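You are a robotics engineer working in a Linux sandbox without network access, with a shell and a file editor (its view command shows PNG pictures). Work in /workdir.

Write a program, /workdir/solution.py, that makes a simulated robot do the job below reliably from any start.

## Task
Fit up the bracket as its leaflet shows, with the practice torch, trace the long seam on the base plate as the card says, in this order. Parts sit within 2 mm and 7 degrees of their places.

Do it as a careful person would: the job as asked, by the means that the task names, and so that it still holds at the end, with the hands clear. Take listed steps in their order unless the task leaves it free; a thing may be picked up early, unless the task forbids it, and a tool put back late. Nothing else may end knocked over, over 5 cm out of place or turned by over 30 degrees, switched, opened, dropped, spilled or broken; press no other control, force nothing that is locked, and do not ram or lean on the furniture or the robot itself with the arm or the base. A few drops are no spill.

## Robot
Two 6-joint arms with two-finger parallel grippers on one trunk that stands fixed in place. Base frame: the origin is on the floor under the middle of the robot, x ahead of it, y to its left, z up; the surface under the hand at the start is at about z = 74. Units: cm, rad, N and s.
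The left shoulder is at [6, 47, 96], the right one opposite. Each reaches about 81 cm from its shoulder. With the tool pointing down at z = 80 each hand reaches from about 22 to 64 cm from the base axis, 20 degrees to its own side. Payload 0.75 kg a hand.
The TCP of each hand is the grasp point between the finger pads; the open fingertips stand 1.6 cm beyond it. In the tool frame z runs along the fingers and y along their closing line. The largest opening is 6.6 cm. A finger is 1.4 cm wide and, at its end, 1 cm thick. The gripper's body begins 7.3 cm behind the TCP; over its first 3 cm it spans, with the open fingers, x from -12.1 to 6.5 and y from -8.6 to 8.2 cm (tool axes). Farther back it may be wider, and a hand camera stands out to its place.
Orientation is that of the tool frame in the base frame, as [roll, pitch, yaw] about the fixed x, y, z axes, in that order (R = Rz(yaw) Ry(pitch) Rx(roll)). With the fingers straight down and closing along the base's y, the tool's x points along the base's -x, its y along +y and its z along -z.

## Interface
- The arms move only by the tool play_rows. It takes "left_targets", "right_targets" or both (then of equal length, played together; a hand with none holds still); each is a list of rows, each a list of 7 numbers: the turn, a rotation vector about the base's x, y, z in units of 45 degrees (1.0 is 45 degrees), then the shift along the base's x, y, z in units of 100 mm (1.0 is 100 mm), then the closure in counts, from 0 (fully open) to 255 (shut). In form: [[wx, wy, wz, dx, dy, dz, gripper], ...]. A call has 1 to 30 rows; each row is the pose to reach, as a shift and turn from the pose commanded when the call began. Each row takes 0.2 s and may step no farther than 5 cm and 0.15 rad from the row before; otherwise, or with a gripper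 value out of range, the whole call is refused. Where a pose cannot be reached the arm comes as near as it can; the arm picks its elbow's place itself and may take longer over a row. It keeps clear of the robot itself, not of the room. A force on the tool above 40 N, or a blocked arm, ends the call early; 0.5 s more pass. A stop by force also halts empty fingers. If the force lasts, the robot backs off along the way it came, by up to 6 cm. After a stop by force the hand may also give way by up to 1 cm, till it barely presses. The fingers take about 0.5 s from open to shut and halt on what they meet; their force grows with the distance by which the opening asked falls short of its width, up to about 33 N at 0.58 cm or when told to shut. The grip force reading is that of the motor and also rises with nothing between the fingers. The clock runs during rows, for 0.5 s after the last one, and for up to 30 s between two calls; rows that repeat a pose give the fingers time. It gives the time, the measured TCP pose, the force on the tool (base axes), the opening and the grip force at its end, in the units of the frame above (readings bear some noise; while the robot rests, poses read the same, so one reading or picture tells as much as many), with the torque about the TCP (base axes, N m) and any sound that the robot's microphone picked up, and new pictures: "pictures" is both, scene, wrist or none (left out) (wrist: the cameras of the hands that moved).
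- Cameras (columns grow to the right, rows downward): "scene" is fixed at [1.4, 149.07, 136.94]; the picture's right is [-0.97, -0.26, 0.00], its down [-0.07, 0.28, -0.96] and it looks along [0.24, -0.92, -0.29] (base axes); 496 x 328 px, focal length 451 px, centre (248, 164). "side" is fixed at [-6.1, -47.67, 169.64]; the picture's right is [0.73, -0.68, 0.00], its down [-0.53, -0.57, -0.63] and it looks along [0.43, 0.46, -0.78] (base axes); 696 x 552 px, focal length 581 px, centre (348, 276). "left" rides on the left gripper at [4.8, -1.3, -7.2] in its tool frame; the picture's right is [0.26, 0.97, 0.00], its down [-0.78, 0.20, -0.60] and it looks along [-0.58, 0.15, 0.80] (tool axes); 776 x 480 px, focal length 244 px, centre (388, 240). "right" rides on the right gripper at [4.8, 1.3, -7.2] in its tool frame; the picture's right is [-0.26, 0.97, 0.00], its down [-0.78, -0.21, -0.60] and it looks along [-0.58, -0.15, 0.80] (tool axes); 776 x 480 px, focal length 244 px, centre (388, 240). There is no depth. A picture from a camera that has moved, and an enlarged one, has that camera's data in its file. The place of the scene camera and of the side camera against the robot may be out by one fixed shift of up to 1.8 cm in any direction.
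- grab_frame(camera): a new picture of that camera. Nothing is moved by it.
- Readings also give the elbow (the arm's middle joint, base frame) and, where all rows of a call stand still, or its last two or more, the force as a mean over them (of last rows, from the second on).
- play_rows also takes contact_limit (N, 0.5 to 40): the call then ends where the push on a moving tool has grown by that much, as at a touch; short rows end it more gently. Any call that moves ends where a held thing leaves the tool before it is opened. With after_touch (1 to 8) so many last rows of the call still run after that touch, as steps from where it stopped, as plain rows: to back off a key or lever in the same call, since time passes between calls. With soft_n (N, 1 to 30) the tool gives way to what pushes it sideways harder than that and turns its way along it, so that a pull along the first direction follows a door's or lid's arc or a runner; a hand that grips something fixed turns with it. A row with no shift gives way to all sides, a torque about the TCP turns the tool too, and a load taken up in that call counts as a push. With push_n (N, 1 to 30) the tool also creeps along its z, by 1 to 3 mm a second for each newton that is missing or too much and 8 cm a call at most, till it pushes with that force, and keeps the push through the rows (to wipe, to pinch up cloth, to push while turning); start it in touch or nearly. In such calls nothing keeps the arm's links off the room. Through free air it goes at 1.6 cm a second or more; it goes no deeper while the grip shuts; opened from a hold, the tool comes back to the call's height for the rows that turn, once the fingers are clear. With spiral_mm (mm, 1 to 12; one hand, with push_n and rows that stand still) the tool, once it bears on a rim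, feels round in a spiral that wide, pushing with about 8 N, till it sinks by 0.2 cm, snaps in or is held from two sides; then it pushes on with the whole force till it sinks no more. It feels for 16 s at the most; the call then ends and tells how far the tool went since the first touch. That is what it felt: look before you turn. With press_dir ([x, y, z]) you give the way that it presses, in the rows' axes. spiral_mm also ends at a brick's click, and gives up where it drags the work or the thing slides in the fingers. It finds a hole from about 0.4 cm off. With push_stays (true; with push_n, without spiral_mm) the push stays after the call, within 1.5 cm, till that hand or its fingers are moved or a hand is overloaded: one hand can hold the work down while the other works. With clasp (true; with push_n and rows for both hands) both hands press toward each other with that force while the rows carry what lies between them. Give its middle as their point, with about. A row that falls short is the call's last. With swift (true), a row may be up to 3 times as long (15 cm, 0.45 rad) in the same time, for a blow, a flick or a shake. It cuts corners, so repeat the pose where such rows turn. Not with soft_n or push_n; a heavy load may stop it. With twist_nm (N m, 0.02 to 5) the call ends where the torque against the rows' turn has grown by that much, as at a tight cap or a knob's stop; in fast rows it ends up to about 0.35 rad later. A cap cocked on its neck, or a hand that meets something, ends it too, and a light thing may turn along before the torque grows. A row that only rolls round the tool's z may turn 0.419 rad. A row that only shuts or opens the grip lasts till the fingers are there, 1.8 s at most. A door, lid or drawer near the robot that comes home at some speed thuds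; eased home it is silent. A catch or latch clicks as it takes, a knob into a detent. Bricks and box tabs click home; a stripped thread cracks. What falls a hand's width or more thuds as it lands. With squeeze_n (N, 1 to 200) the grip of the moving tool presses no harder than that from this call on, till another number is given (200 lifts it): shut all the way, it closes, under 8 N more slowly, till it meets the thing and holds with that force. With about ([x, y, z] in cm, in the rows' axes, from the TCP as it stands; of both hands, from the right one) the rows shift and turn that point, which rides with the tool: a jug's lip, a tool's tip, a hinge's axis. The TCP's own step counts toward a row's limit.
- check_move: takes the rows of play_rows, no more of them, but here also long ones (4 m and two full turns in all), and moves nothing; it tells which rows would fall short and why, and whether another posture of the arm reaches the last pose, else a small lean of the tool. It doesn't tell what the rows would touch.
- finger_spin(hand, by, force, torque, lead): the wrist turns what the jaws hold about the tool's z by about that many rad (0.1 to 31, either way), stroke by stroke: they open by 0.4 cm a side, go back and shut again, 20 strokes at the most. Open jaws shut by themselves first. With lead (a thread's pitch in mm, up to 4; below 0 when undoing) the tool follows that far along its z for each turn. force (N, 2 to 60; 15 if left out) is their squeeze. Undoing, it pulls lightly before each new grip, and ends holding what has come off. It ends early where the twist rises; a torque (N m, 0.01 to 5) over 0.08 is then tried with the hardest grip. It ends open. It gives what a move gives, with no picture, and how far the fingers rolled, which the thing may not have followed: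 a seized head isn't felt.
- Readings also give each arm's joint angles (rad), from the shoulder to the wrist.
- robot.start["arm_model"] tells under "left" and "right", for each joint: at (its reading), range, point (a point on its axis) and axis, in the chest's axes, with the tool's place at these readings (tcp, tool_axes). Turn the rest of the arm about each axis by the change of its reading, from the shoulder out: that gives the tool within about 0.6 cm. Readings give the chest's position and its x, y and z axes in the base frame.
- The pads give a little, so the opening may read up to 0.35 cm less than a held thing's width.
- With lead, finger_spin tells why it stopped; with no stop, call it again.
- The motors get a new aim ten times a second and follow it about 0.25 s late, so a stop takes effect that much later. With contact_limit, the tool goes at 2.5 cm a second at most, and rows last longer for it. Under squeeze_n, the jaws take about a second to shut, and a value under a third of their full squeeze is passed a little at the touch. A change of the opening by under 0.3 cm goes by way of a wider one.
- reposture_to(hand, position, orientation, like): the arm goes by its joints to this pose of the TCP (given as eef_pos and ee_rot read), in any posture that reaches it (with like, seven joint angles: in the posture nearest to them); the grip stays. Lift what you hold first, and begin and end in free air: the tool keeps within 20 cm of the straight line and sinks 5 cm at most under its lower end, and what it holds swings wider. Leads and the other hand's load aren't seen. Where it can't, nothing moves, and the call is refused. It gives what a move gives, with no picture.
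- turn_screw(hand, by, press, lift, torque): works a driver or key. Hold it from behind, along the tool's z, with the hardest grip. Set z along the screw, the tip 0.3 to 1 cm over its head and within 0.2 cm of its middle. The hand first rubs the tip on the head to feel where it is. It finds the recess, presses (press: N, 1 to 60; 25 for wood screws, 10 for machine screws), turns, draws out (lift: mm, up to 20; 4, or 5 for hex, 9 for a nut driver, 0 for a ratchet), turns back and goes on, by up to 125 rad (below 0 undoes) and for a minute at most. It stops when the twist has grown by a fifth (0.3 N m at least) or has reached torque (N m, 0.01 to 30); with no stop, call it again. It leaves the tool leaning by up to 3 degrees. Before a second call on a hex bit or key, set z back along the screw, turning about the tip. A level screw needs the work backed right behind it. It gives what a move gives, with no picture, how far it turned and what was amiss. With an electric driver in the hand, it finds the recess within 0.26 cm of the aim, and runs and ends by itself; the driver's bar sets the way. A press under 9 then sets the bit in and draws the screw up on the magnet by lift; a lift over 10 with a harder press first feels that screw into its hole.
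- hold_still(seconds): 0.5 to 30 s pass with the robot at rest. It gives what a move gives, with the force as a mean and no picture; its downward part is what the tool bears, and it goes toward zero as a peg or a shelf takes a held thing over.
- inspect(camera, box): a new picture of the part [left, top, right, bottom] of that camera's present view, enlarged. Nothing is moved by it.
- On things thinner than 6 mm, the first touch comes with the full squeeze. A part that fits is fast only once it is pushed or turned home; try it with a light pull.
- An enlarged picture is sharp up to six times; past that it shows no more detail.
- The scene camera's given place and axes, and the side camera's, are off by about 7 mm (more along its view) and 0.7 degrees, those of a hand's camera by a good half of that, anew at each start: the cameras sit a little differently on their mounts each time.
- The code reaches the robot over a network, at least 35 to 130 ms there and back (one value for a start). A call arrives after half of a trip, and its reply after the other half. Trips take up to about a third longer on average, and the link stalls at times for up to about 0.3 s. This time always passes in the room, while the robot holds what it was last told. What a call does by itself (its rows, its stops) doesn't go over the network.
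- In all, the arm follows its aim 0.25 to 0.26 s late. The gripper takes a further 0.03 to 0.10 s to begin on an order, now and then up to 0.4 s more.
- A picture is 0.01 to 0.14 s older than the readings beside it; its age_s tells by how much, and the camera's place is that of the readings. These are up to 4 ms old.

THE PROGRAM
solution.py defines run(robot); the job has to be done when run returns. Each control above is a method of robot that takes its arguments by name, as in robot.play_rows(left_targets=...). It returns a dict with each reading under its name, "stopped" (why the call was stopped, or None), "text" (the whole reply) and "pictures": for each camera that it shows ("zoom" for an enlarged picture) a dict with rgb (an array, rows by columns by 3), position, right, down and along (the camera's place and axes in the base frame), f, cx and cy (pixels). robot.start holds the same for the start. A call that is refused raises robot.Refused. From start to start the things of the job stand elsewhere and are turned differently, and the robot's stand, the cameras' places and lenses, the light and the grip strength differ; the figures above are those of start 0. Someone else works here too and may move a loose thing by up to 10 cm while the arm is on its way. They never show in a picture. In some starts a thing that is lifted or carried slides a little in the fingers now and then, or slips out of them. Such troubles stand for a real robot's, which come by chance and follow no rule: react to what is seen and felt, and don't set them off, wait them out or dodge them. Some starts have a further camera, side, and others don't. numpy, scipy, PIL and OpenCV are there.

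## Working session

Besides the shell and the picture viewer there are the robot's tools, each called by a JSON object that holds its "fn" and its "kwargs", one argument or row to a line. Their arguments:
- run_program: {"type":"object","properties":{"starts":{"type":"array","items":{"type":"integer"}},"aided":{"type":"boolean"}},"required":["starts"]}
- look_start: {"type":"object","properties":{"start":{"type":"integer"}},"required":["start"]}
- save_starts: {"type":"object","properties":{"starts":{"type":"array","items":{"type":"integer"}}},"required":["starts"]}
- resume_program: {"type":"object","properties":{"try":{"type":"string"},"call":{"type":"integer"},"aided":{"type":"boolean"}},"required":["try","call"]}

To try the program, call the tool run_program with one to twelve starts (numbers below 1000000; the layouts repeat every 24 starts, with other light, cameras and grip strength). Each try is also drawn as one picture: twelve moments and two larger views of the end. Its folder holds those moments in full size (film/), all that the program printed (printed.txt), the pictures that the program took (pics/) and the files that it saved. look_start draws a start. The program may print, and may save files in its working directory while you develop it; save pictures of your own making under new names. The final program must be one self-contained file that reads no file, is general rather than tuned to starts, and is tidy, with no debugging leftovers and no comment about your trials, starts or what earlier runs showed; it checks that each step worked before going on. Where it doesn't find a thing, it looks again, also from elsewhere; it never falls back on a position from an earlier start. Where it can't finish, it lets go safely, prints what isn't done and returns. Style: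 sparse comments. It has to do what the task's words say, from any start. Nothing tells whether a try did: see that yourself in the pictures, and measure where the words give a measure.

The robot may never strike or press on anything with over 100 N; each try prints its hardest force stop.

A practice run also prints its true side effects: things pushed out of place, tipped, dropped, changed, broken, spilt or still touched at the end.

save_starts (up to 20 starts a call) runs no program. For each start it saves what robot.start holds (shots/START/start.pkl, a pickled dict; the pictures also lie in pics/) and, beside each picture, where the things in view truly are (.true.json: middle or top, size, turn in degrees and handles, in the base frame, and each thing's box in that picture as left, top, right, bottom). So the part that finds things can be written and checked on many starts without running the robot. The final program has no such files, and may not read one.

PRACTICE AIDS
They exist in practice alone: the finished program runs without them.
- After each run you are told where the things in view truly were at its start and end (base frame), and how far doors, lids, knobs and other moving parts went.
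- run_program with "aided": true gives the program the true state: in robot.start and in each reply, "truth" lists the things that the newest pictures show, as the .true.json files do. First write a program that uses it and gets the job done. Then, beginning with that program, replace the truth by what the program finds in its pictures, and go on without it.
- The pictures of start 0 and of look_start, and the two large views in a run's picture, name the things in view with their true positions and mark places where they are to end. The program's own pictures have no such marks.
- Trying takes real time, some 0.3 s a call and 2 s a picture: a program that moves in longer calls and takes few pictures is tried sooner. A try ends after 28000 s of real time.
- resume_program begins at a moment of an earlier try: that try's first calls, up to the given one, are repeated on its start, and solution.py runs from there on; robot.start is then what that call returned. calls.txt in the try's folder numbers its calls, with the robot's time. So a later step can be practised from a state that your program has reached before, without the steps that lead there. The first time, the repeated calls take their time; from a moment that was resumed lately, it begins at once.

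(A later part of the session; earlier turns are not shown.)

```bash
cd /workdir && grep -n "slid" runs/046_*/trace.txt | cut -c1-200
```

```text
runs/046_start147/trace.txt:202:[57] slide left miss [-0.26  0.06 -0.17] F[-0.6  0.9 -1. ]  
runs/046_start147/trace.txt:205:[60] slide left miss [0.09 0.14 0.03] F[ 0.1 -0.8  1.2]  
runs/046_start147/trace.txt:208:[64] slide left miss [ 0.   -0.18  0.07] F[ 1.6 -0.4 -6.2]  
runs/046_start147/trace.txt:216:[73] slide left miss [-0.17  0.1   0.07] F[ 1.1 -0.6 -4.4]  
runs/046_start147/trace.txt:217:[74] slide left miss [0.02 0.08 0.04] F[ 2.6 -1.9 -6.8]  
runs/046_start147/trace.txt:222:[84] slide left miss [-0.08  0.04 -0.06] F[ 0.5 -0.7 -0.1]  
runs/046_start147/trace.txt:224:[85] slide left miss [-0.08  0.01  0.18] F[-2.7  2.3 -2.3]  
runs/046_start147/trace.txt:230:[90] slide left miss [ 0.14  0.12 -0.17] F[-2.7  1.4 -0.4]  
runs/046_start147/trace.txt:244:[99] slide right miss [-0.07 -0.1   0.03] F[-0.1 -0.2 -1.2]  
runs/046_start147/trace.txt:247:[101] slide right miss [-0.01 -0.07 -0.16] F[-0.7 -2.3 -0.9]  
runs/046_start147/trace.txt:250:[105] slide right miss [-0.09 -0.09 -0.02] F[ 1.   1.2 -1.2]  
runs/046_start147/trace.txt:258:[115] slide right miss [ 0.06  0.02 -0.12] F[1.4 0.  1.5]  
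runs/046_start147/trace.txt:259:[116] slide right miss [ 0.01  0.04 -0.11] F[ 2.7  1.3 -0.1]  
runs/046_start147/trace.txt:264:[124] slide right miss [ 0.03 -0.03  0.06] F[0.3 0.2 1.9]  
runs/046_start147/trace.txt:266:[125] slide right miss [ 0.04 -0.02  0.18] F[-0.7 -0.7  3.7]  
runs/046_start147/trace.txt:268:[126] slide right miss [ 0.01 -0.04  0.15] F[-0.2 -1.8  3.3]  
runs/046_start147/trace.txt:270:[127] slide right miss [ 0.03 -0.02  0.11] F[-1.1 -1.4  3.9]  
runs/046_start147/trace.txt:272:[128] slide right miss [ 0.04 -0.02  0.2 ] F[-0.9 -0.1  5.2]  
runs/046_start147/trace.txt:274:[129] slide right miss [ 0.03 -0.04  0.28] F[-1.4 -1.6  6. ]  
runs/046_start147/trace.txt:276:[130] slide right miss [ 0.04 -0.06  0.27] F[ 0.7 -1.   7.8]  
runs/046_start147/trace.txt:278:[131] slide right miss [ 0.01 -0.06  0.03] F[1.9 0.6 9.1]  
runs/046_start147/trace.txt:281:[132] slide right miss [ 0.05 -0.05  0.07] F[ 0.  -1.4 13.9]  
runs/046_start147/trace.txt:287:[137] slide right miss [ 0.07 -0.04 -0.01] F[2.6 1.1 0.4]  
runs/046_start147/trace.txt:298:[147] slide left miss [-0.04 -0.03 -0.05] F[ 1.2  0.2 -0.5]  
runs/046_start147/trace.txt:301:[149] slide left miss [ 0.04 -0.03  0.1 ] F[ 1.2 -1.5 -1.1]  
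runs/046_start147/trace.txt:304:[151] slide left miss [-0.04 -0.18  0.5 ] F[-0.7  1.7 -0.1]  
runs/046_start147/trace.txt:312:[159] slide left miss [ 0.22 -0.06 -0.08] F[ 0.4 -0.6  2.1]  
runs/046_start147/trace.txt:313:[160] slide left miss [ 0.09 -0.08 -0.06] F[ 0.5 -1.2 -1.3]  
runs/046_start147/trace.txt:318:[164] slide left miss [ 0.01 -0.04  0.07] F[ 0.7 -0.1  1.1]  
runs/046_start147/trace.txt:320:[165] slide left miss [ 0.01 -0.06  0.19] F[-2.   1.2  3.6]  
runs/046_start147/trace.txt:322:[166] slide left miss [ 0.01 -0.07  0.25] F[-1.6  1.   5.4]  
runs/046_start147/trace.txt:324:[167] slide left miss [ 0.   -0.04 -0.13] F[ 0.2 -2.3  4. ]  
runs/046_start147/trace.txt:326:[168] slide left miss [ 0.01 -0.06  0.21] F[-1.6  1.6  7.1]  
runs/046_start147/trace.txt:328:[169] slide left miss [ 0.02 -0.05  0.26] F[-3.5  1.5  9.6]  
runs/046_start147/trace.txt:330:[170] slide left miss [ 0.02 -0.04  0.29] F[-3.  -0.1 10.8]  
runs/046_start147/trace.txt:333:[171] slide left miss [-0.   -0.02 -0.1 ] F[ 0.4 -1.8 14. ]  
runs/046_start147/trace.txt:339:[176] slide left miss [-0.02 -0.01 -0.03] F[ 1.6 -1.9 -0.5]  
runs/046_start147/trace.txt:348:[185] slide left miss [-0.12 -0.11 -0.03] F[-1.7 -0.6 -0.3]  
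runs/046_start147/trace.txt:351:[188] slide left miss [ 0.01 -0.    0.03] F[ 2.4 -0.3 -0.2]  
runs/046_start147/trace.txt:354:[190] slide left miss [ 0.1  -0.    0.36] F[ 0.8  0.4 -3.8]  
runs/046_start147/trace.txt:363:[201] slide left miss [-0.14  0.09 -0.34] F[-1.2  0.6 -2.4]  
runs/046_start147/trace.txt:364:[202] slide left miss [-0.07  0.02 -0.09] F[ 1.3  0.  -4.8]  
runs/046_start147/trace.txt:369:[207] slide left miss [ 0.05 -0.04  0.08] F[-2.2  1.6 -3.1]  
runs/046_start147/trace.txt:371:[208] slide left miss [ 0.05 -0.05  0.28] F[-2.9  1.9  0.8]  
runs/046_start147/trace.txt:377:[213] slide left miss [-0.03 -0.04 -0.06] F[-0.3  0.4 -0.7]  
runs/046_start147/trace.txt:389:[223] slide left miss [ 0.07  0.09 -0.1 ] F[-0.5 -0.1 -1. ]  
runs/046_start147/trace.txt:392:[225] slide left miss [ 0.09 -0.04 -0.02] F[ 0.7 -0.5 -1.2]  
runs/046_start147/trace.txt:395:[227] slide left miss [ 0.11 -0.01  0.09] F[ 0.3 -1.4 -1.6]  
runs/046_start147/trace.txt:404:[238] slide left miss [0.07 0.06 0.03] F[-1.5  3.6  0.9]  
runs/046_start147/trace.txt:405:[239] slide left miss [0.04 0.05 0.  ] F[ 2.1 -4.1 -1.6]  
runs/046_start147/trace.txt:410:[245] slide left miss [0.05 0.02 0.21] F[0.3 0.4 2.5]  
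runs/046_start147/trace.txt:412:[246] slide left miss [0.05 0.01 0.26] F[ 0.8 -0.5  2.1]  
runs/046_start147/trace.txt:414:[247] slide left miss [0.07 0.   0.1 ] F[-1.9  3.6  7.9]  
runs/046_start147/trace.txt:420:[252] slide left miss [-0.04 -0.12  0.14] F[-1.   3.1 -0.4]  
runs/046_start147/trace.txt:433:[261] slide left miss [-0.01  0.15  0.13] F[-1.6  1.2  0. ]  
runs/046_start147/trace.txt:436:[264] slide left miss [-0.05 -0.1  -0.06] F[ 0.3 -1.  -0.7]  
runs/046_start147/trace.txt:439:[267] slide left miss [ 0.08 -0.04  0.16] F[ 3.1 -2.2 -1.4]  
runs/046_start147/trace.txt:447:[275] slide right miss [-0.13 -0.02  0.03] F[-1.1 -0.7  0.6]  
runs/046_start147/trace.txt:451:[278] slide right miss [ 0.07 -0.04  0.15] F[-1.   0.  -0.4]  
runs/046_start147/trace.txt:455:[283] slide left miss [0.1  0.09 0.02] F[-0.1  0.8 -1.6]  
runs/046_start147/trace.txt:465:[296] slide right miss [-0.19  0.09 -0.3 ] F[-2.4 -3.2  1.7]  
runs/046_start147/trace.txt:466:[297] slide right miss [-0.13  0.03 -0.19] F[-0.6  0.8 -1.9]  
runs/046_start147/trace.txt:471:[306] slide right miss [-0.01  0.07  0.08] F[-3.  -5.1  3.4]  
runs/046_start147/trace.txt:473:[307] slide right miss [0.04 0.08 0.22] F[-4.6 -4.2  4.3]  
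runs/046_start147/trace.txt:479:[312] slide right miss [-0.07  0.14 -0.11] F[ 1.   1.2 -0.7]  
runs/046_start147/trace.txt:493:[321] slide right miss [-0.11 -0.13 -0.07] F[-0.7 -1.2 -0.2]  
runs/046_start147/trace.txt:496:[324] slide right miss [0.03 0.   0.04] F[-1.  -0.6 -0.9]  
runs/046_start147/trace.txt:498:[325] slide right miss [ 0.04  0.06 -0.04] F[-0.7  0.5 -0.6]  
runs/046_start147/trace.txt:500:[327] slide right miss [ 0.06  0.04 -0.01] F[-0.2  0.4 -4. ]  
runs/046_start147/trace.txt:510:[339] slide right miss [0.03 0.1  0.1 ] F[ 1.9  1.6 -3. ]  
runs/046_start147/trace.txt:514:[342] slide right miss [-0.05 -0.01  0.02] F[-0.6 -1.5 -4.6]  
runs/046_start147/trace.txt:519:[349] slide right miss [0.05 0.06 0.17] F[-2.8 -2.8 -3.1]  
runs/046_start147/trace.txt:536:[369] slide right miss [ 0.05  0.02 -0.11] F[ 0.6  2.2 -2.6]  
runs/046_start147/trace.txt:550:[381] slide left miss [-0.   -0.05  0.  ] F[-0.3 -0.7 -1.1]  
runs/046_start147/trace.txt:554:[384] slide left miss [ 0.03  0.12 -0.22] F[-1.1  3.  -0.6]  
runs/046_start147/trace.txt:558:[391] slide right miss [ 0.08 -0.01 -0.11] F[-0.2  0.1 -0.9]  
runs/046_start147/trace.txt:567:[401] slide left miss [-0.1   0.07 -0.16] F[ 0.   0.9 -4.1]  
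runs/046_start147/trace.txt:569:[402] slide left miss [ 0.03 -0.14  0.17] F[-3.1  3.8 -2.7]  
runs/046_start147/trace.txt:571:[403] slide left miss [ 0.01 -0.18  0.29] F[-0.1 -0.3  0.2]  
runs/046_start147/trace.txt:574:[406] slide left miss [ 0.08 -0.14  0.22] F[ 2.  -0.9 -0.4]  
runs/046_start150/trace.txt:166:[50] slide left miss [-0.1  -0.02 -0.07] F[-1.5  0.2  0.5]  
runs/046_start150/trace.txt:169:[52] slide left miss [ 0.08 -0.04 -0.03] F[-1.4  0.1  0.4]  
runs/046_start150/trace.txt:172:[54] slide left miss [ 0.03 -0.06  0.1 ] F[ 0.2  0.7 -6.5]  
runs/046_start150/trace.txt:180:[62] slide right miss [-0.12 -0.01 -0.06] F[-0.5 -0.6 -0.5]  
runs/046_start150/trace.txt:184:[65] slide right miss [-0.05 -0.07  0.04] F[-1.  -1.1 -0.5]  
runs/046_start150/trace.txt:188:[70] slide left miss [-0.01  0.05 -0.09] F[-0.5  0.1  0.1]  
runs/046_start150/trace.txt:198:[81] slide right miss [-0.07  0.12  0.04] F[-2.4 -1.8 -3.5]  
runs/046_start150/trace.txt:199:[82] slide right miss [0.04 0.08 0.1 ] F[ 1.1  1.2 -7.1]  
runs/046_start150/trace.txt:204:[92] slide right miss [0.03 0.09 0.1 ] F[-5.1 -0.2 -4.4]  
runs/046_start150/trace.txt:206:[93] slide right miss [ 0.03 -0.03  0.03] F[-4.7 -1.8 -3.5]  
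runs/046_start150/trace.txt:208:[94] slide right miss [0.05 0.06 0.15] F[-4.2 -0.9 -4.1]  
runs/046_start150/trace.txt:214:[99] slide right miss [ 0.11 -0.01  0.04] F[ 3.   0.6 -0.8]  
runs/046_start150/trace.txt:228:[108] slide right miss [0.11 0.01 0.01] F[ 1.2  2.3 -1.2]  
runs/046_start150/trace.txt:231:[110] slide right miss [-0.08 -0.   -0.06] F[-0.7 -2.2 -0.5]  
runs/046_start150/trace.txt:234:[112] slide right miss [-0.08  0.03  0.03] F[-1.1 -1.3 -0.6]  
runs/046_start150/trace.txt:242:[120] slide right miss [-0.17 -0.03 -0.16] F[-1.2 -1.1  1.5]  
runs/046_start150/trace.txt:243:[121] slide right miss [-0.06 -0.02 -0.19] F[ 0.3 -0.4 -1.5]  
runs/046_start150/trace.txt:248:[126] slide right miss [-0.05  0.03  0.1 ] F[0.3 0.7 2.5]  
runs/046_start150/trace.txt:250:[127] slide right miss [-0.02  0.05  0.22] F[-5.8 -2.   5.1]  
runs/046_start150/trace.txt:252:[128] slide right miss [-0.04  0.07  0.27] F[-0.8  1.   4.5]  
runs/046_start150/trace.txt:254:[129] slide right miss [-0.06  0.03 -0.19] F[0.  1.7 4. ]  
runs/046_start150/trace.txt:256:[130] slide right miss [-0.04  0.07  0.17] F[-6.5 -1.8  8.4]  
runs/046_start150/trace.txt:258:[131] slide right miss [-0.05  0.04  0.27] F[-5.   0.2 10.5]  
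runs/046_start150/trace.txt:261:[132] slide right miss [-0.05  0.04 -0.11] F[-7.7 -3.4 10.9]  
runs/046_start150/trace.txt:267:[137] slide right miss [-0.14  0.07  0.05] F[-3.  -1.1 -1.2]  
runs/046_start150/trace.txt:278:[146] slide right miss [-0.05  0.04  0.09] F[ 3.1  3.7 -0.1]  
runs/046_start150/trace.txt:281:[148] slide right miss [0.05 0.04 0.1 ] F[ 4.   2.9 -1.3]  
runs/046_start150/trace.txt:284:[150] slide right miss [-0.03  0.02 -0.01] F[-0.2  1.  -0.1]  
runs/046_start150/trace.txt:292:[158] slide right miss [-0.03  0.07  0.  ] F[-3.8 -1.6  1.1]  
runs/046_start150/trace.txt:293:[159] slide right miss [ 0.   -0.02 -0.04] F[-0.1  0.7 -1.4]  
runs/046_start150/trace.txt:298:[169] slide right miss [-0.04  0.04  0.03] F[-1.  -1.   3.5]  
runs/046_start150/trace.txt:300:[170] slide right miss [-0.02  0.06  0.16] F[-4.3 -3.   4.3]  
runs/046_start150/trace.txt:302:[171] slide right miss [-0.04  0.04  0.08] F[-0.1  0.   3.9]  
runs/046_start150/trace.txt:304:[172] slide right miss [-0.04  0.04  0.16] F[-4.6 -2.3  3.8]  
runs/046_start150/trace.txt:306:[173] slide right miss [-0.01  0.07  0.22] F[-5.1 -4.6  4.7]  
runs/046_start150/trace.txt:308:[174] slide right miss [-0.02  0.06  0.3 ] F[-6.3 -4.2  5.7]  
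runs/046_start150/trace.txt:310:[175] slide right miss [0.01 0.06 0.2 ] F[-3.2 -3.6  9.5]  
runs/046_start150/trace.txt:312:[176] slide right miss [0.01 0.05 0.31] F[-1.2 -2.7  9.9]  
runs/046_start150/trace.txt:315:[177] slide right miss [-0.02  0.06 -0.13] F[1.2 0.6 9.2]  
runs/046_start150/trace.txt:321:[182] slide right miss [-0.14  0.   -0.13] F[-1.4  0.5 -0.1]  
runs/046_start150/trace.txt:330:[190] slide left miss [-0.08  0.16 -0.16] F[-2.4  1.4 -1.2]  
runs/046_start150/trace.txt:333:[193] slide left miss [-0.07 -0.05  0.12] F[ 0.7  0.7 -0.3]  
runs/046_start150/trace.txt:336:[196] slide left miss [ 0.08 -0.01  0.06] F[ 3.9 -2.5 -3.9]  
runs/046_start150/trace.txt:345:[207] slide right miss [-0.04 -0.14  0.03] F[-3.6 -3.5 -1.9]  
runs/046_start150/trace.txt:349:[210] slide right miss [-0.09 -0.   -0.18] F[-2.5 -3.  -1.3]  
runs/046_start150/trace.txt:353:[217] slide left miss [ 0.08  0.01 -0.02] F[ 0.7 -0.6  0.2]  
runs/046_start150/trace.txt:363:[228] slide right miss [-0.03 -0.03  0.01] F[-0.2  0.5  0.2]  
runs/046_start150/trace.txt:364:[229] slide right miss [-0.02 -0.02 -0.06] F[-0.4 -0.3  0.3]  
runs/046_start150/trace.txt:369:[237] slide right miss [-0.07 -0.02  0.01] F[1.2 0.3 0. ]  
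runs/046_start150/trace.txt:371:[238] slide right miss [-0.01 -0.01  0.24] F[-6.3 -2.5  0.6]  
runs/046_start150/trace.txt:377:[243] slide right miss [-0.03 -0.06 -0.14] F[-0.5  1.3  0.3]  
runs/046_start150/trace.txt:389:[252] slide left miss [ 0.04 -0.11  0.04] F[-0.4 -2.  -0.2]  
runs/046_start150/trace.txt:392:[254] slide left miss [-0.02  0.    0.07] F[ 0.5 -0.4 -0.6]  
runs/046_start150/trace.txt:395:[256] slide left miss [-0.03  0.02 -0.  ] F[ 1.3 -1.  -1. ]  
runs/046_start150/trace.txt:403:[266] slide right miss [-0.02  0.1   0.04] F[ 1.4  1.7 -0.8]  
runs/046_start150/trace.txt:407:[269] slide right miss [ 0.04  0.08 -0.  ] F[-0.5  0.3 -0.5]  
runs/046_start150/trace.txt:411:[274] slide left miss [ 0.1   0.27 -0.46] F[-0.6  1.  -2.3]  
runs/046_start150/trace.txt:421:[287] slide right miss [-0.18 -0.14 -0.06] F[-2.4 -2.9  1.1]  
runs/046_start150/trace.txt:422:[288] slide right miss [-0.12 -0.15 -0.11] F[-0.7 -0.8 -0.1]  
runs/046_start150/trace.txt:427:[296] slide right miss [0.01 0.   0.08] F[-1.4 -3.5  3.3]  
runs/046_start150/trace.txt:429:[297] slide right miss [0.08 0.04 0.22] F[-3.7 -3.6  6.3]  
runs/046_start150/trace.txt:435:[302] slide right miss [ 0.02  0.08 -0.06] F[ 1.5  1.2 -0.3]  
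runs/046_start150/trace.txt:449:[315] slide right miss [-0.11 -0.03 -0.16] F[-3.1 -1.8  0.4]  
runs/046_start150/trace.txt:452:[317] slide right miss [ 0.   -0.01 -0.07] F[-1.8 -1.2  0.3]  
runs/046_start150/trace.txt:455:[319] slide right miss [0.04 0.14 0.11] F[-0.3  0.2 -0.9]  
runs/046_start150/trace.txt:463:[328] slide right miss [-0.2  -0.09 -0.1 ] F[-3.7  0.   0.5]  
runs/046_start150/trace.txt:464:[329] slide right miss [-0.05  0.07 -0.01] F[ 1.4 -0.5 -2.5]  
runs/046_start150/trace.txt:469:[336] slide right miss [0.03 0.07 0.07] F[-1.6 -0.7  0.5]  
runs/046_start150/trace.txt:471:[337] slide right miss [0.04 0.05 0.17] F[-5.6 -1.2  4. ]  
runs/046_start150/trace.txt:473:[338] slide right miss [0.04 0.05 0.21] F[-0.1 -1.2  3.7]  
runs/046_start150/trace.txt:479:[343] slide right miss [ 0.09 -0.07  0.13] F[-0.3  0.3  0.4]  
runs/046_start150/trace.txt:494:[355] slide right miss [-0.07  0.06 -0.17] F[ 0.9  0.1 -0.4]  
runs/046_start150/trace.txt:497:[357] slide right miss [-0.05 -0.1  -0.15] F[ 2.7  1.2 -1.8]  
runs/046_start150/trace.txt:500:[361] slide right miss [ 0.01 -0.    0.22] F[-0.5 -0.7 -2.9]  
runs/046_start150/trace.txt:509:[371] slide right miss [0.02 0.05 0.04] F[-0.7 -0.7 -4.3]  
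runs/046_start150/trace.txt:512:[373] slide right miss [0.09 0.04 0.14] F[-1.3 -0.4 -3. ]  
runs/046_start150/trace.txt:516:[378] slide right miss [-0.07  0.01 -0.03] F[-1.2 -0.6 -3.4]  
runs/046_start150/trace.txt:528:[391] slide right miss [0.07 0.16 0.2 ] F[ 1.4  1.3 -3.3]  
runs/046_start150/trace.txt:539:[402] slide right miss [0.05 0.05 0.03] F[ 1.1  2.4 -4.8]  
runs/046_start150/trace.txt:541:[403] slide right miss [-0.03 -0.03  0.09] F[ 0.5 -0.5 -3. ]  
< truncated lines 161-536 >
...s/046_start158/trace.txt:283:[157] slide right miss [ 0.   -0.03  0.07] F[-6.8 -4.2  7.5]  
runs/046_start158/trace.txt:285:[158] slide right miss [0.01 0.02 0.3 ] F[-7.7 -5.  10.1]  
runs/046_start158/trace.txt:288:[159] slide right miss [-0.03  0.02 -0.05] F[-0.7 -0.7  8.7]  
runs/046_start158/trace.txt:294:[164] slide right miss [0.06 0.   0.07] F[ 1.4 -0.1 -1. ]  
runs/046_start158/trace.txt:304:[171] slide left miss [0.16 0.01 0.33] F[-4.1  0.7  0.4]  
runs/046_start158/trace.txt:307:[174] slide left miss [ 0.13 -0.04  0.22] F[ 4.1 -1.9  0.2]  
runs/046_start158/trace.txt:309:[180] slide left miss [ 0.02 -0.01 -0.11] F[ 0.9 -0.4 -0.3]  
runs/046_start158/trace.txt:311:[182] slide left miss [ 0.01  0.07 -0.13] F[-1.2  0.9  0. ]  
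runs/046_start158/trace.txt:320:[192] slide left miss [-0.11  0.   -0.14] F[-1.3  2.8  1.9]  
runs/046_start158/trace.txt:321:[193] slide left miss [ 0.   -0.13  0.06] F[ 0.8 -0.1 -0.9]  
runs/046_start158/trace.txt:326:[203] slide left miss [-0.04 -0.02  0.19] F[-5.9  2.8  4.9]  
runs/046_start158/trace.txt:328:[204] slide left miss [-0.04 -0.03  0.31] F[-6.   3.9  5.6]  
runs/046_start158/trace.txt:330:[205] slide left miss [-0.05  0.01 -0.22] F[ 0.6 -0.3  4.1]  
runs/046_start158/trace.txt:332:[206] slide left miss [-0.02 -0.02  0.13] F[-4.6  5.   9.7]  
runs/046_start158/trace.txt:334:[207] slide left miss [ 0.01 -0.07  0.26] F[-7.8  6.2 10.5]  
runs/046_start158/trace.txt:337:[208] slide left miss [-0.01 -0.06  0.01] F[ 0.3  0.1 10. ]  
runs/046_start158/trace.txt:343:[213] slide left miss [ 0.06  0.13 -0.12] F[-0.6  0.8 -0.4]  
runs/046_start158/trace.txt:375:[243] slide left miss [ 0.04 -0.01  0.04] F[ 1.9 -0.9 -0.4]  
runs/046_start158/trace.txt:378:[245] slide left miss [-0.04  0.04 -0.08] F[ 0.2  0.  -0.4]  
runs/046_start158/trace.txt:381:[247] slide left miss [ 0.15 -0.06  0.06] F[ 1.5 -1.  -3.9]  
runs/046_start158/trace.txt:389:[257] slide right miss [-0.11  0.03 -0.13] F[ 0.5 -0.2 -0.7]  
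runs/046_start158/trace.txt:393:[260] slide right miss [ 0.05 -0.04 -0.05] F[ 0.9 -0.5  0. ]  
runs/046_start158/trace.txt:397:[265] slide left miss [ 0.06 -0.08  0.  ] F[ 0.5 -2.1 -1.1]  
runs/046_start158/trace.txt:408:[279] slide right miss [ 0.07 -0.02 -0.06] F[-7.1 -4.3 -3.7]  
runs/046_start158/trace.txt:409:[280] slide right miss [-0.05 -0.05 -0.32] F[-0.4 -0.6 -3.8]  
runs/046_start158/trace.txt:414:[287] slide right miss [0.   0.03 0.07] F[ 1.7  0.9 -2.2]  
runs/046_start158/trace.txt:416:[288] slide right miss [0.06 0.06 0.18] F[-1.2 -1.3  2.2]  
runs/046_start158/trace.txt:418:[289] slide right miss [0.04 0.06 0.23] F[-7.5 -4.9 -1.7]  
runs/046_start158/trace.txt:424:[294] slide right miss [0.02 0.03 0.04] F[ 1.8  0.5 -1.2]  
runs/046_start158/trace.txt:437:[304] slide left miss [ 0.    0.08 -0.09] F[ 0.   0.3 -0.2]  
runs/046_start158/trace.txt:440:[306] slide left miss [-0.   -0.06  0.04] F[-0.1 -0.2 -0.8]  
runs/046_start158/trace.txt:443:[308] slide left miss [0.08 0.01 0.03] F[ 0.6 -1.3 -1.1]  
runs/046_start158/trace.txt:452:[317] slide left miss [-0.02  0.06  0.03] F[-4.6  4.7  1. ]  
runs/046_start158/trace.txt:453:[318] slide left miss [-0.06  0.07  0.03] F[-1.1  2.9  0.4]  
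runs/046_start158/trace.txt:458:[324] slide left miss [0.05 0.03 0.18] F[-3.9  5.1  1.5]  
runs/046_start158/trace.txt:460:[325] slide left miss [ 0.08 -0.05  0.26] F[-5.5  8.2  4.3]  
runs/046_start158/trace.txt:466:[330] slide left miss [-0.07  0.05 -0.11] F[-2.7  3.2 -0.9]  
runs/046_start158/trace.txt:480:[340] slide left miss [0.03 0.07 0.06] F[-0.3  0.9 -0.6]  
runs/046_start158/trace.txt:483:[342] slide left miss [0.   0.04 0.01] F[-1.4  0.  -1.9]  
runs/046_start158/trace.txt:486:[344] slide left miss [0.05 0.05 0.09] F[ 2.2 -1.  -0.6]  
runs/046_start158/trace.txt:494:[353] slide right miss [-0.09 -0.16 -0.21] F[-1.2 -0.6 -0.1]  
runs/046_start158/trace.txt:498:[357] slide right miss [-0.04 -0.14 -0.14] F[ 0.1 -0.6  0.2]  
runs/046_start158/trace.txt:502:[363] slide left miss [ 0.05  0.02 -0.06] F[-0.3 -0.2 -1.5]  
runs/046_start158/trace.txt:513:[376] slide right miss [-0.11 -0.08 -0.06] F[-1.9 -3.4  1.1]  
runs/046_start158/trace.txt:514:[377] slide right miss [-0.07 -0.02 -0.14] F[-0.2  0.8 -1.5]  
runs/046_start158/trace.txt:519:[384] slide right miss [-0.02 -0.03 -0.07] F[-2.7 -2.9  1.6]  
runs/046_start158/trace.txt:521:[385] slide right miss [0.01 0.01 0.23] F[-2.5 -3.5  3. ]  
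runs/046_start158/trace.txt:527:[390] slide right miss [-0.04  0.17  0.08] F[ 0.5  0.5 -0.7]  
runs/046_start158/trace.txt:542:[402] slide right miss [-0.06  0.04 -0.04] F[2.3 0.4 0.4]  
runs/046_start158/trace.txt:545:[404] slide right miss [-0.15 -0.   -0.17] F[0.6 0.7 0.3]  
runs/046_start158/trace.txt:548:[408] slide right miss [0.18 0.06 0.14] F[ 3.1  0.9 -2.5]  
runs/046_start158/trace.txt:559:[419] slide right miss [-0.01 -0.07 -0.08] F[-0.3  1.3 -4.1]  
runs/046_start158/trace.txt:564:[423] slide right miss [ 0.03 -0.02 -0.03] F[ 0.   0.9 -4.1]  
runs/046_start158/trace.txt:570:[429] slide right miss [ 0.03 -0.01 -0.03] F[ 1.2  1.4 -3.5]  
runs/046_start158/trace.txt:592:[458] slide right miss [-0.16 -0.06 -0.1 ] F[-2.4 -2.8 -3.8]  
runs/046_start158/trace.txt:604:[468] slide right miss [-0.13 -0.03 -0.22] F[ 0.2  0.6 -3.6]  
runs/046_start158/trace.txt:606:[470] slide right miss [0.02 0.08 0.1 ] F[-4.7 -0.5  1.3]  
runs/046_start158/trace.txt:608:[471] slide right miss [0.03 0.08 0.25] F[-3.2 -0.7  2.8]  
runs/046_start158/trace.txt:611:[474] slide right miss [ 0.02  0.08 -0.02] F[ 1.9  0.3 -0.8]  
runs/046_start159/trace.txt:251:[69] slide left miss [-0.19  0.06 -0.12] F[-1.8  4.1 -0.8]  
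runs/046_start159/trace.txt:254:[72] slide left miss [0.04 0.01 0.05] F[-1.3  1.5 -0.5]  
runs/046_start159/trace.txt:256:[73] slide left miss [ 0.02  0.09 -0.08] F[-2.8  3.3 -0.5]  
runs/046_start159/trace.txt:258:[75] slide left miss [ 0.16  0.19 -0.31] F[ 0.7 -1.6 -1.6]  
runs/046_start159/trace.txt:259:[76] slide left miss [ 0.13 -0.25  0.48] F[-0.6  0.  -6.7]  
runs/046_start159/trace.txt:268:[89] slide right miss [-0.13 -0.04 -0.14] F[-0.2 -1.3 -1.2]  
runs/046_start159/trace.txt:272:[92] slide right miss [ 0.07  0.03 -0.07] F[ 1.   0.1 -1. ]  
runs/046_start159/trace.txt:276:[99] slide left miss [-0.13  0.03  0.06] F[-1.9  1.2 -0.6]  
runs/046_start159/trace.txt:286:[109] slide left miss [0.07 0.07 0.07] F[-1.5  2.   0.3]  
runs/046_start159/trace.txt:290:[112] slide left miss [-0.06 -0.15  0.12] F[-0.3  0.5  0.1]  
runs/046_start159/trace.txt:294:[118] slide right miss [0.15 0.07 0.08] F[-0.7  0.4 -1. ]  
runs/046_start159/trace.txt:306:[130] slide right miss [-0.16 -0.05  0.21] F[-2.6 -0.3  0.3]  
runs/046_start159/trace.txt:310:[134] slide right miss [ 0.03  0.08 -0.02] F[ 1.4 -0.2 -0.5]  
runs/046_start159/trace.txt:314:[140] slide left miss [ 0.03 -0.16  0.03] F[ 0.9 -1.7 -0.2]  
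runs/046_start159/trace.txt:325:[152] slide right miss [-0.   -0.02  0.04] F[ 1.1 -0.3 -4.5]  
runs/046_start159/trace.txt:326:[153] slide right miss [-0.02  0.07 -0.12] F[ 0.8  0.3 -7.3]  
runs/046_start159/trace.txt:331:[159] slide right miss [ 0.02  0.   -0.08] F[-4.8 -1.2 -3.7]  
runs/046_start159/trace.txt:333:[160] slide right miss [0.   0.04 0.14] F[ 0.3  0.1 -3.1]  
runs/046_start159/trace.txt:335:[161] slide right miss [0.   0.03 0.13] F[-0.5  0.5  0.1]  
runs/046_start159/trace.txt:341:[166] slide right miss [-0.04 -0.12  0.08] F[-0.1 -0.1 -0.4]  
runs/046_start159/trace.txt:354:[173] slide left miss [ 0.1  -0.17  0.03] F[ 4.3 -2.1 -1.1]  
runs/046_start159/trace.txt:357:[176] slide left miss [-0.14 -0.03  0.02] F[ 1.2 -0.3 -0.8]  
runs/046_start159/trace.txt:360:[180] slide left miss [ 0.14 -0.01  0.14] F[-3.9  2.1 -1.1]  
runs/046_start159/trace.txt:367:[187] slide left miss [-0.11  0.07 -0.29] F[-0.6  0.6 -1. ]  
runs/046_start159/trace.txt:369:[189] slide left miss [ 0.1  -0.02  0.15] F[ 1.2 -1.7  0.7]  
runs/046_start159/trace.txt:371:[190] slide left miss [ 0.03 -0.02  0.08] F[0.1 1.1 2.1]  
runs/046_start159/trace.txt:373:[191] slide left miss [ 0.06 -0.07  0.13] F[-0.5  0.8  1.6]  
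runs/046_start159/trace.txt:376:[194] slide left miss [ 0.   -0.08  0.31] F[ 2.1 -1.5  0.2]  
runs/046_start159/trace.txt:385:[204] slide right miss [ 0.03 -0.1  -0.08] F[ 0.1  1.3 -0.5]  
runs/046_start159/trace.txt:388:[206] slide right miss [ 0.1  -0.24 -0.11] F[-0.7  0.6 -0.2]  
runs/046_start159/trace.txt:391:[209] slide right miss [0.09 0.2  0.06] F[ 1.4  2.4 -0.6]  
runs/046_start159/trace.txt:402:[219] slide right miss [0.18 0.02 0.05] F[-2.1 -1.9  0.7]  
runs/046_start159/trace.txt:403:[220] slide right miss [ 0.07 -0.03  0.05] F[-1.4 -1.6 -0.2]  
runs/046_start159/trace.txt:408:[226] slide right miss [-0.02  0.    0.12] F[-2.8 -2.2  1.4]  
runs/046_start159/trace.txt:410:[227] slide right miss [-0.06 -0.04  0.17] F[-1.6 -0.7  2.2]  
runs/046_start159/trace.txt:412:[228] slide right miss [-0.06 -0.01  0.16] F[-3.  -2.6  5.1]  
runs/046_start159/trace.txt:414:[229] slide right miss [-0.09 -0.03  0.12] F[-1.9 -0.6  3.1]  
runs/046_start159/trace.txt:416:[230] slide right miss [-0.08 -0.02  0.2 ] F[-2.  -0.9  3.3]  
runs/046_start159/trace.txt:418:[231] slide right miss [-0.08 -0.03  0.2 ] F[-3.7 -2.2  3.8]  
runs/046_start159/trace.txt:420:[232] slide right miss [-0.07 -0.05  0.15] F[-1.9 -0.1  8.4]  
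runs/046_start159/trace.txt:422:[233] slide right miss [-0.07 -0.05  0.35] F[-8.7 -5.2  5.2]  
runs/046_start159/trace.txt:424:[234] slide right miss [-0.08 -0.04  0.32] F[-1.9 -1.1  9.1]  
runs/046_start159/trace.txt:427:[235] slide right miss [-0.09 -0.02 -0.06] F[-1.2 -0.5  8.6]  
runs/046_start159/trace.txt:433:[240] slide right miss [-0.03  0.18  0.24] F[0.3 0.3 0.2]  
runs/046_start159/trace.txt:444:[249] slide left miss [ 0.02 -0.13  0.13] F[ 3.6 -2.6 -0.4]  
runs/046_start159/trace.txt:447:[252] slide left miss [-0.11 -0.11 -0.12] F[ 5.6 -5.1 -1.1]  
runs/046_start159/trace.txt:450:[260] slide left miss [ 0.04 -0.11  0.16] F[ 3.1 -2.6  0.1]  
runs/046_start159/trace.txt:458:[268] slide right miss [ 0.01 -0.01  0.02] F[ 2.4  2.8 -0.9]  
runs/046_start159/trace.txt:462:[271] slide right miss [-0.1  -0.03  0.05] F[-2.3 -2.  -1.2]  
runs/046_start159/trace.txt:466:[277] slide left miss [ 0.13 -0.07 -0.09] F[ 2.4 -1.9 -0.2]  
runs/046_start159/trace.txt:476:[289] slide left miss [ 0.21  0.16 -0.15] F[ 0.1 -1.   0.1]  
runs/046_start159/trace.txt:480:[293] slide left miss [ 0.16  0.07 -0.21] F[-0.4 -0.2 -0.2]  
runs/046_start159/trace.txt:484:[301] slide right miss [-0.08  0.01 -0.11] F[-0.1 -0.1  0. ]  
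runs/046_start159/trace.txt:495:[313] slide left miss [-0.1   0.12 -0.16] F[-2.8  3.4  1.5]  
runs/046_start159/trace.txt:496:[314] slide left miss [-0.12  0.12 -0.26] F[ 0.6 -0.3 -0.2]  
runs/046_start159/trace.txt:501:[324] slide left miss [-0.01 -0.01 -0.05] F[-1.8  4.8  3.3]  
runs/046_start159/trace.txt:503:[325] slide left miss [ 0.01 -0.05  0.17] F[-7.2  7.7  5.7]  
runs/046_start159/trace.txt:505:[326] slide left miss [ 0.06 -0.08  0.3 ] F[-3.9  2.8  6.4]  
runs/046_start159/trace.txt:507:[327] slide left miss [ 0.04 -0.09 -0.17] F[-1.   3.1  5.9]  
runs/046_start159/trace.txt:509:[328] slide left miss [ 0.05 -0.08  0.14] F[-2.6  2.3  8.6]  
runs/046_start159/trace.txt:511:[329] slide left miss [ 0.07 -0.09  0.29] F[-7.5  8.1 11.9]  
runs/046_start159/trace.txt:514:[330] slide left miss [ 0.09 -0.06 -0.1 ] F[-2.5  3.4 11.9]  
runs/046_start159/trace.txt:520:[335] slide left miss [ 0.09 -0.05 -0.07] F[ 1.6 -2.6 -2.1]  
runs/046_start159/trace.txt:529:[343] slide left miss [-0.17 -0.05 -0.16] F[-1.5  0.4 -1.1]  
runs/046_start159/trace.txt:532:[346] slide left miss [-0.01 -0.04  0.06] F[0.3 0.4 0.1]  
runs/046_start159/trace.txt:535:[348] slide left miss [0.04 0.06 0.05] F[-1.4 -0.4 -3.9]  
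runs/046_start159/trace.txt:545:[360] slide left miss [-0.01  0.05 -0.02] F[-7.9  6.4 -2.4]  
runs/046_start159/trace.txt:546:[361] slide left miss [ 0.03 -0.   -0.17] F[ 6.9 -6.4 -4.8]  
runs/046_start159/trace.txt:551:[370] slide left miss [-0.04  0.01  0.1 ] F[-6.5  5.4 -0.6]  
runs/046_start159/trace.txt:553:[371] slide left miss [0.02 0.01 0.21] F[-5.7  4.4  1.5]  
runs/046_start159/trace.txt:559:[376] slide left miss [0.03 0.06 0.09] F[ 1.7 -1.3 -0.1]  
runs/046_start159/trace.txt:572:[387] slide left miss [-0.07  0.09 -0.18] F[-0.2  1.3 -1.4]  
runs/046_start159/trace.txt:575:[390] slide left miss [-0.1   0.17 -0.08] F[-0.9  2.4 -0.4]  
runs/046_start159/trace.txt:578:[394] slide left miss [ 0.22 -0.28  0.3 ] F[ 1.1 -0.6 -1.1]  
runs/046_start159/trace.txt:588:[405] slide left miss [-0.01 -0.07  0.1 ] F[-4.7  6.8 -0.2]  
runs/046_start159/trace.txt:589:[406] slide left miss [ 0.01 -0.14  0.13] F[ 1.7 -2.9 -2.5]  
runs/046_start159/trace.txt:594:[412] slide left miss [ 0.14 -0.04  0.35] F[ 1.4 -1.3  1.8]  
runs/046_start159/trace.txt:596:[413] slide left miss [ 0.06  0.02 -0.11] F[-5.5  8.7  6.4]  
runs/046_start159/trace.txt:602:[418] slide left miss [-0.07 -0.09  0.06] F[ 2.4 -6.6 -0.9]  
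runs/046_start159/trace.txt:616:[429] slide left miss [ 0.08 -0.03 -0.15] F[ 4.1 -2.2 -0.5]  
runs/046_start159/trace.txt:619:[431] slide left miss [-0.22  0.23 -0.31] F[-1.5  1.  -0.7]  
runs/046_start159/trace.txt:622:[437] slide left miss [0.07 0.03 0.25] F[-2.3  1.  -2.4]  
runs/046_start159/trace.txt:630:[445] slide right miss [ 0.08  0.2  -0.07] F[1.7 0.7 0.3]  
runs/046_start159/trace.txt:634:[450] slide right miss [ 0.   -0.16 -0.2 ] F[ 2.7  2.  -0.5]  
runs/046_start159/trace.txt:638:[457] slide left miss [-0.1   0.06 -0.09] F[-0.3 -0.3 -0.7]  
runs/046_start159/trace.txt:649:[471] slide right miss [-0.01  0.06 -0.02] F[-1.7 -1.8  0.9]  
runs/046_start159/trace.txt:650:[472] slide right miss [-0.08 -0.   -0.01] F[ 0.9 -0.6 -1.5]  
runs/046_start159/trace.txt:655:[478] slide right miss [-0.04  0.   -0.02] F[-2.2 -3.3  1.7]  
runs/046_start159/trace.txt:657:[479] slide right miss [0.02 0.09 0.2 ] F[-5.5 -4.4  4.6]  
runs/046_start159/trace.txt:663:[484] slide right miss [0.01 0.15 0.07] F[ 0.6  0.8 -0.7]  
runs/046_start159/trace.txt:678:[494] slide right miss [ 0.08 -0.07  0.14] F[ 1.7 -0.1 -1. ]  
runs/046_start159/trace.txt:681:[496] slide right miss [0.13 0.08 0.09] F[0.3 0.  0.5]  
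runs/046_start159/trace.txt:684:[500] slide right miss [-0.04  0.18  0.19] F[ 0.4  0.4 -2.7]  
runs/046_start159/trace.txt:695:[513] slide right miss [-0.04  0.03 -0.11] F[ 1.1  0.5 -3.6]  
runs/046_start159/trace.txt:700:[517] slide right miss [-0.04 -0.03  0.02] F[ 1.6  1.5 -3.8]  
runs/046_start159/trace.txt:706:[523] slide right miss [ 0.   -0.03  0.03] F[ 0.4 -0.7 -4.1]  
runs/046_start159/trace.txt:736:[546] slide right miss [-0.08  0.03  0.18] F[ 0.1  0.9 -3.4]  
runs/046_start159/trace.txt:749:[555] slide right miss [ 0.04  0.12 -0.04] F[-1.2 -1.  -3.7]  
runs/046_start159/trace.txt:751:[556] slide right miss [ 0.04 -0.04  0.05] F[ 0.  -1.3  1.8]  
runs/046_start159/trace.txt:753:[557] slide right miss [ 0.05 -0.03  0.34] F[-3.9 -3.9  5.5]  
runs/046_start159/trace.txt:756:[560] slide right miss [ 0.01 -0.08  0.08] F[-0.3 -0.7 -0.3]  
```

```bash
cd /workdir && grep -n "\] slid " runs/046_*/trace.txt | cut -c1-200; grep -n "hunted" runs/046_*/trace.txt | cut -c1-200; cat sm.py | head -40
```

```text
runs/046_start152/trace.txt:417:[271] hunted web {'right': np.float64(0.7270519164618381), 'left': np.float64(0.5040521954997498), 'side': np.float64(0.33169374829814513)} [np.float64(0.64292562080586
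runs/046_start152/trace.txt:454:[301] hunted gusset {'left': np.float64(0.5231607882802881)} [np.float64(0.8235039402832413)]
runs/046_start152/trace.txt:526:[374] hunted end {'right': np.float64(0.33516657091677776), 'left': np.float64(0.44435482790616765), 'side': np.float64(0.4647166869108303)} [np.float64(0.8776505741303
runs/046_start155/trace.txt:578:[413] hunted torch {'right': np.float64(0.7537735909956876), 'left': np.float64(0.8700570342794005), 'side': np.float64(0.43664892857922916)} [np.float64(0.884878969068
runs/046_start155/trace.txt:621:[454] hunted torch {'right': np.float64(0.3888853830156974), 'left': np.float64(0.6010644117650975)} [np.float64(0.6855719679375623), np.float64(0.8336221610378255)]
runs/046_start159/trace.txt:305:[129] hunted base {'left': np.float64(0.8860526696907657), 'right': np.float64(0.5367756307658008)} [np.float64(0.898733717773652), np.float64(0.9028639345458795)]
runs/046_start159/trace.txt:401:[218] hunted pin 1 {'right': np.float64(0.7956837126847057), 'left': np.float64(0.8649621025688266), 'side': np.float64(0.046640330602030794)} [np.float64(0.28183845809
runs/046_start159/trace.txt:716:[531] hunted torch {'right': np.float64(0.420098379196027), 'left': np.float64(0.8046148871541559), 'side': np.float64(0.7230512709930823)} None
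runs/046_start159/trace.txt:722:[536] hunted torch {'right': np.float64(0.4227939783547865), 'left': np.float64(0.7955822387340912), 'side': np.float64(0.6523269274248219)} None
runs/046_start159/trace.txt:728:[541] hunted torch {'right': np.float64(0.36011350829343247), 'left': np.float64(0.7491193901526635), 'side': np.float64(0.6585796327587056)} None
runs/046_start159/trace.txt:734:[545] hunted torch {'right': np.float64(0.3724407520197636), 'left': np.float64(0.7380995250142305), 'side': np.float64(0.6848305865794719)} None
import sys,glob,re
for d in sorted(glob.glob(f'/workdir/runs/{sys.argv[1]}*')):
    out=[];last=None
    for l in open(d+'/trace.txt'):
        m=re.match(r'\[(\d+)\] (STEP|DROP|shoved|TROUBLE|missing|cpu|SOUND|STOP|misses|bead|hunted|hunt|plan|Traceback)(.*)',l)
        if re.match(r'\w*(Error|Refused)',l): out.append(l.strip()[:120])
        if not m: continue
        c,k,t=m.groups();t=t.strip()
        if k=='missing': t='' if t=='[] []' else 'miss'+re.sub(r"['\[\] ]",'',t)
        elif k=='STEP': t=f'|{c} {t}'
        elif k=='SOUND': t=t[7:]
        elif k=='plan': w=t.replace('pin ','pin').split();t=w[2]+w[3][0].upper() if w[2] in('pass','lay') else ''
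        elif k=="TROUBLE": t=f"!{c} "+re.sub(r"the | is not.*|[\x27()]","",t)[:60]
        elif k in ("STOP","DROP","shoved"): t=k
        elif k=='hunt': t='hunt:'+t.split()[0] if t.split()[0] in ('left','right') and 'None' not in t else ''
        elif k=='hunted': t='' if t.endswith('None') else 'slid'
        elif k=='misses': t='tip'+max(re.findall(r'[\d.]+',t),key=float)
        elif k=='bead': t='bead'+'/'.join(x[:4] for x in t.split())
        else: t=k+t
        if t and t!=last: out.append(t);last=t
    s=' '.join(out);print(d.split('_')[-1],s if len(s)<520 else s[:450]+' ... '+s[-60:])
```

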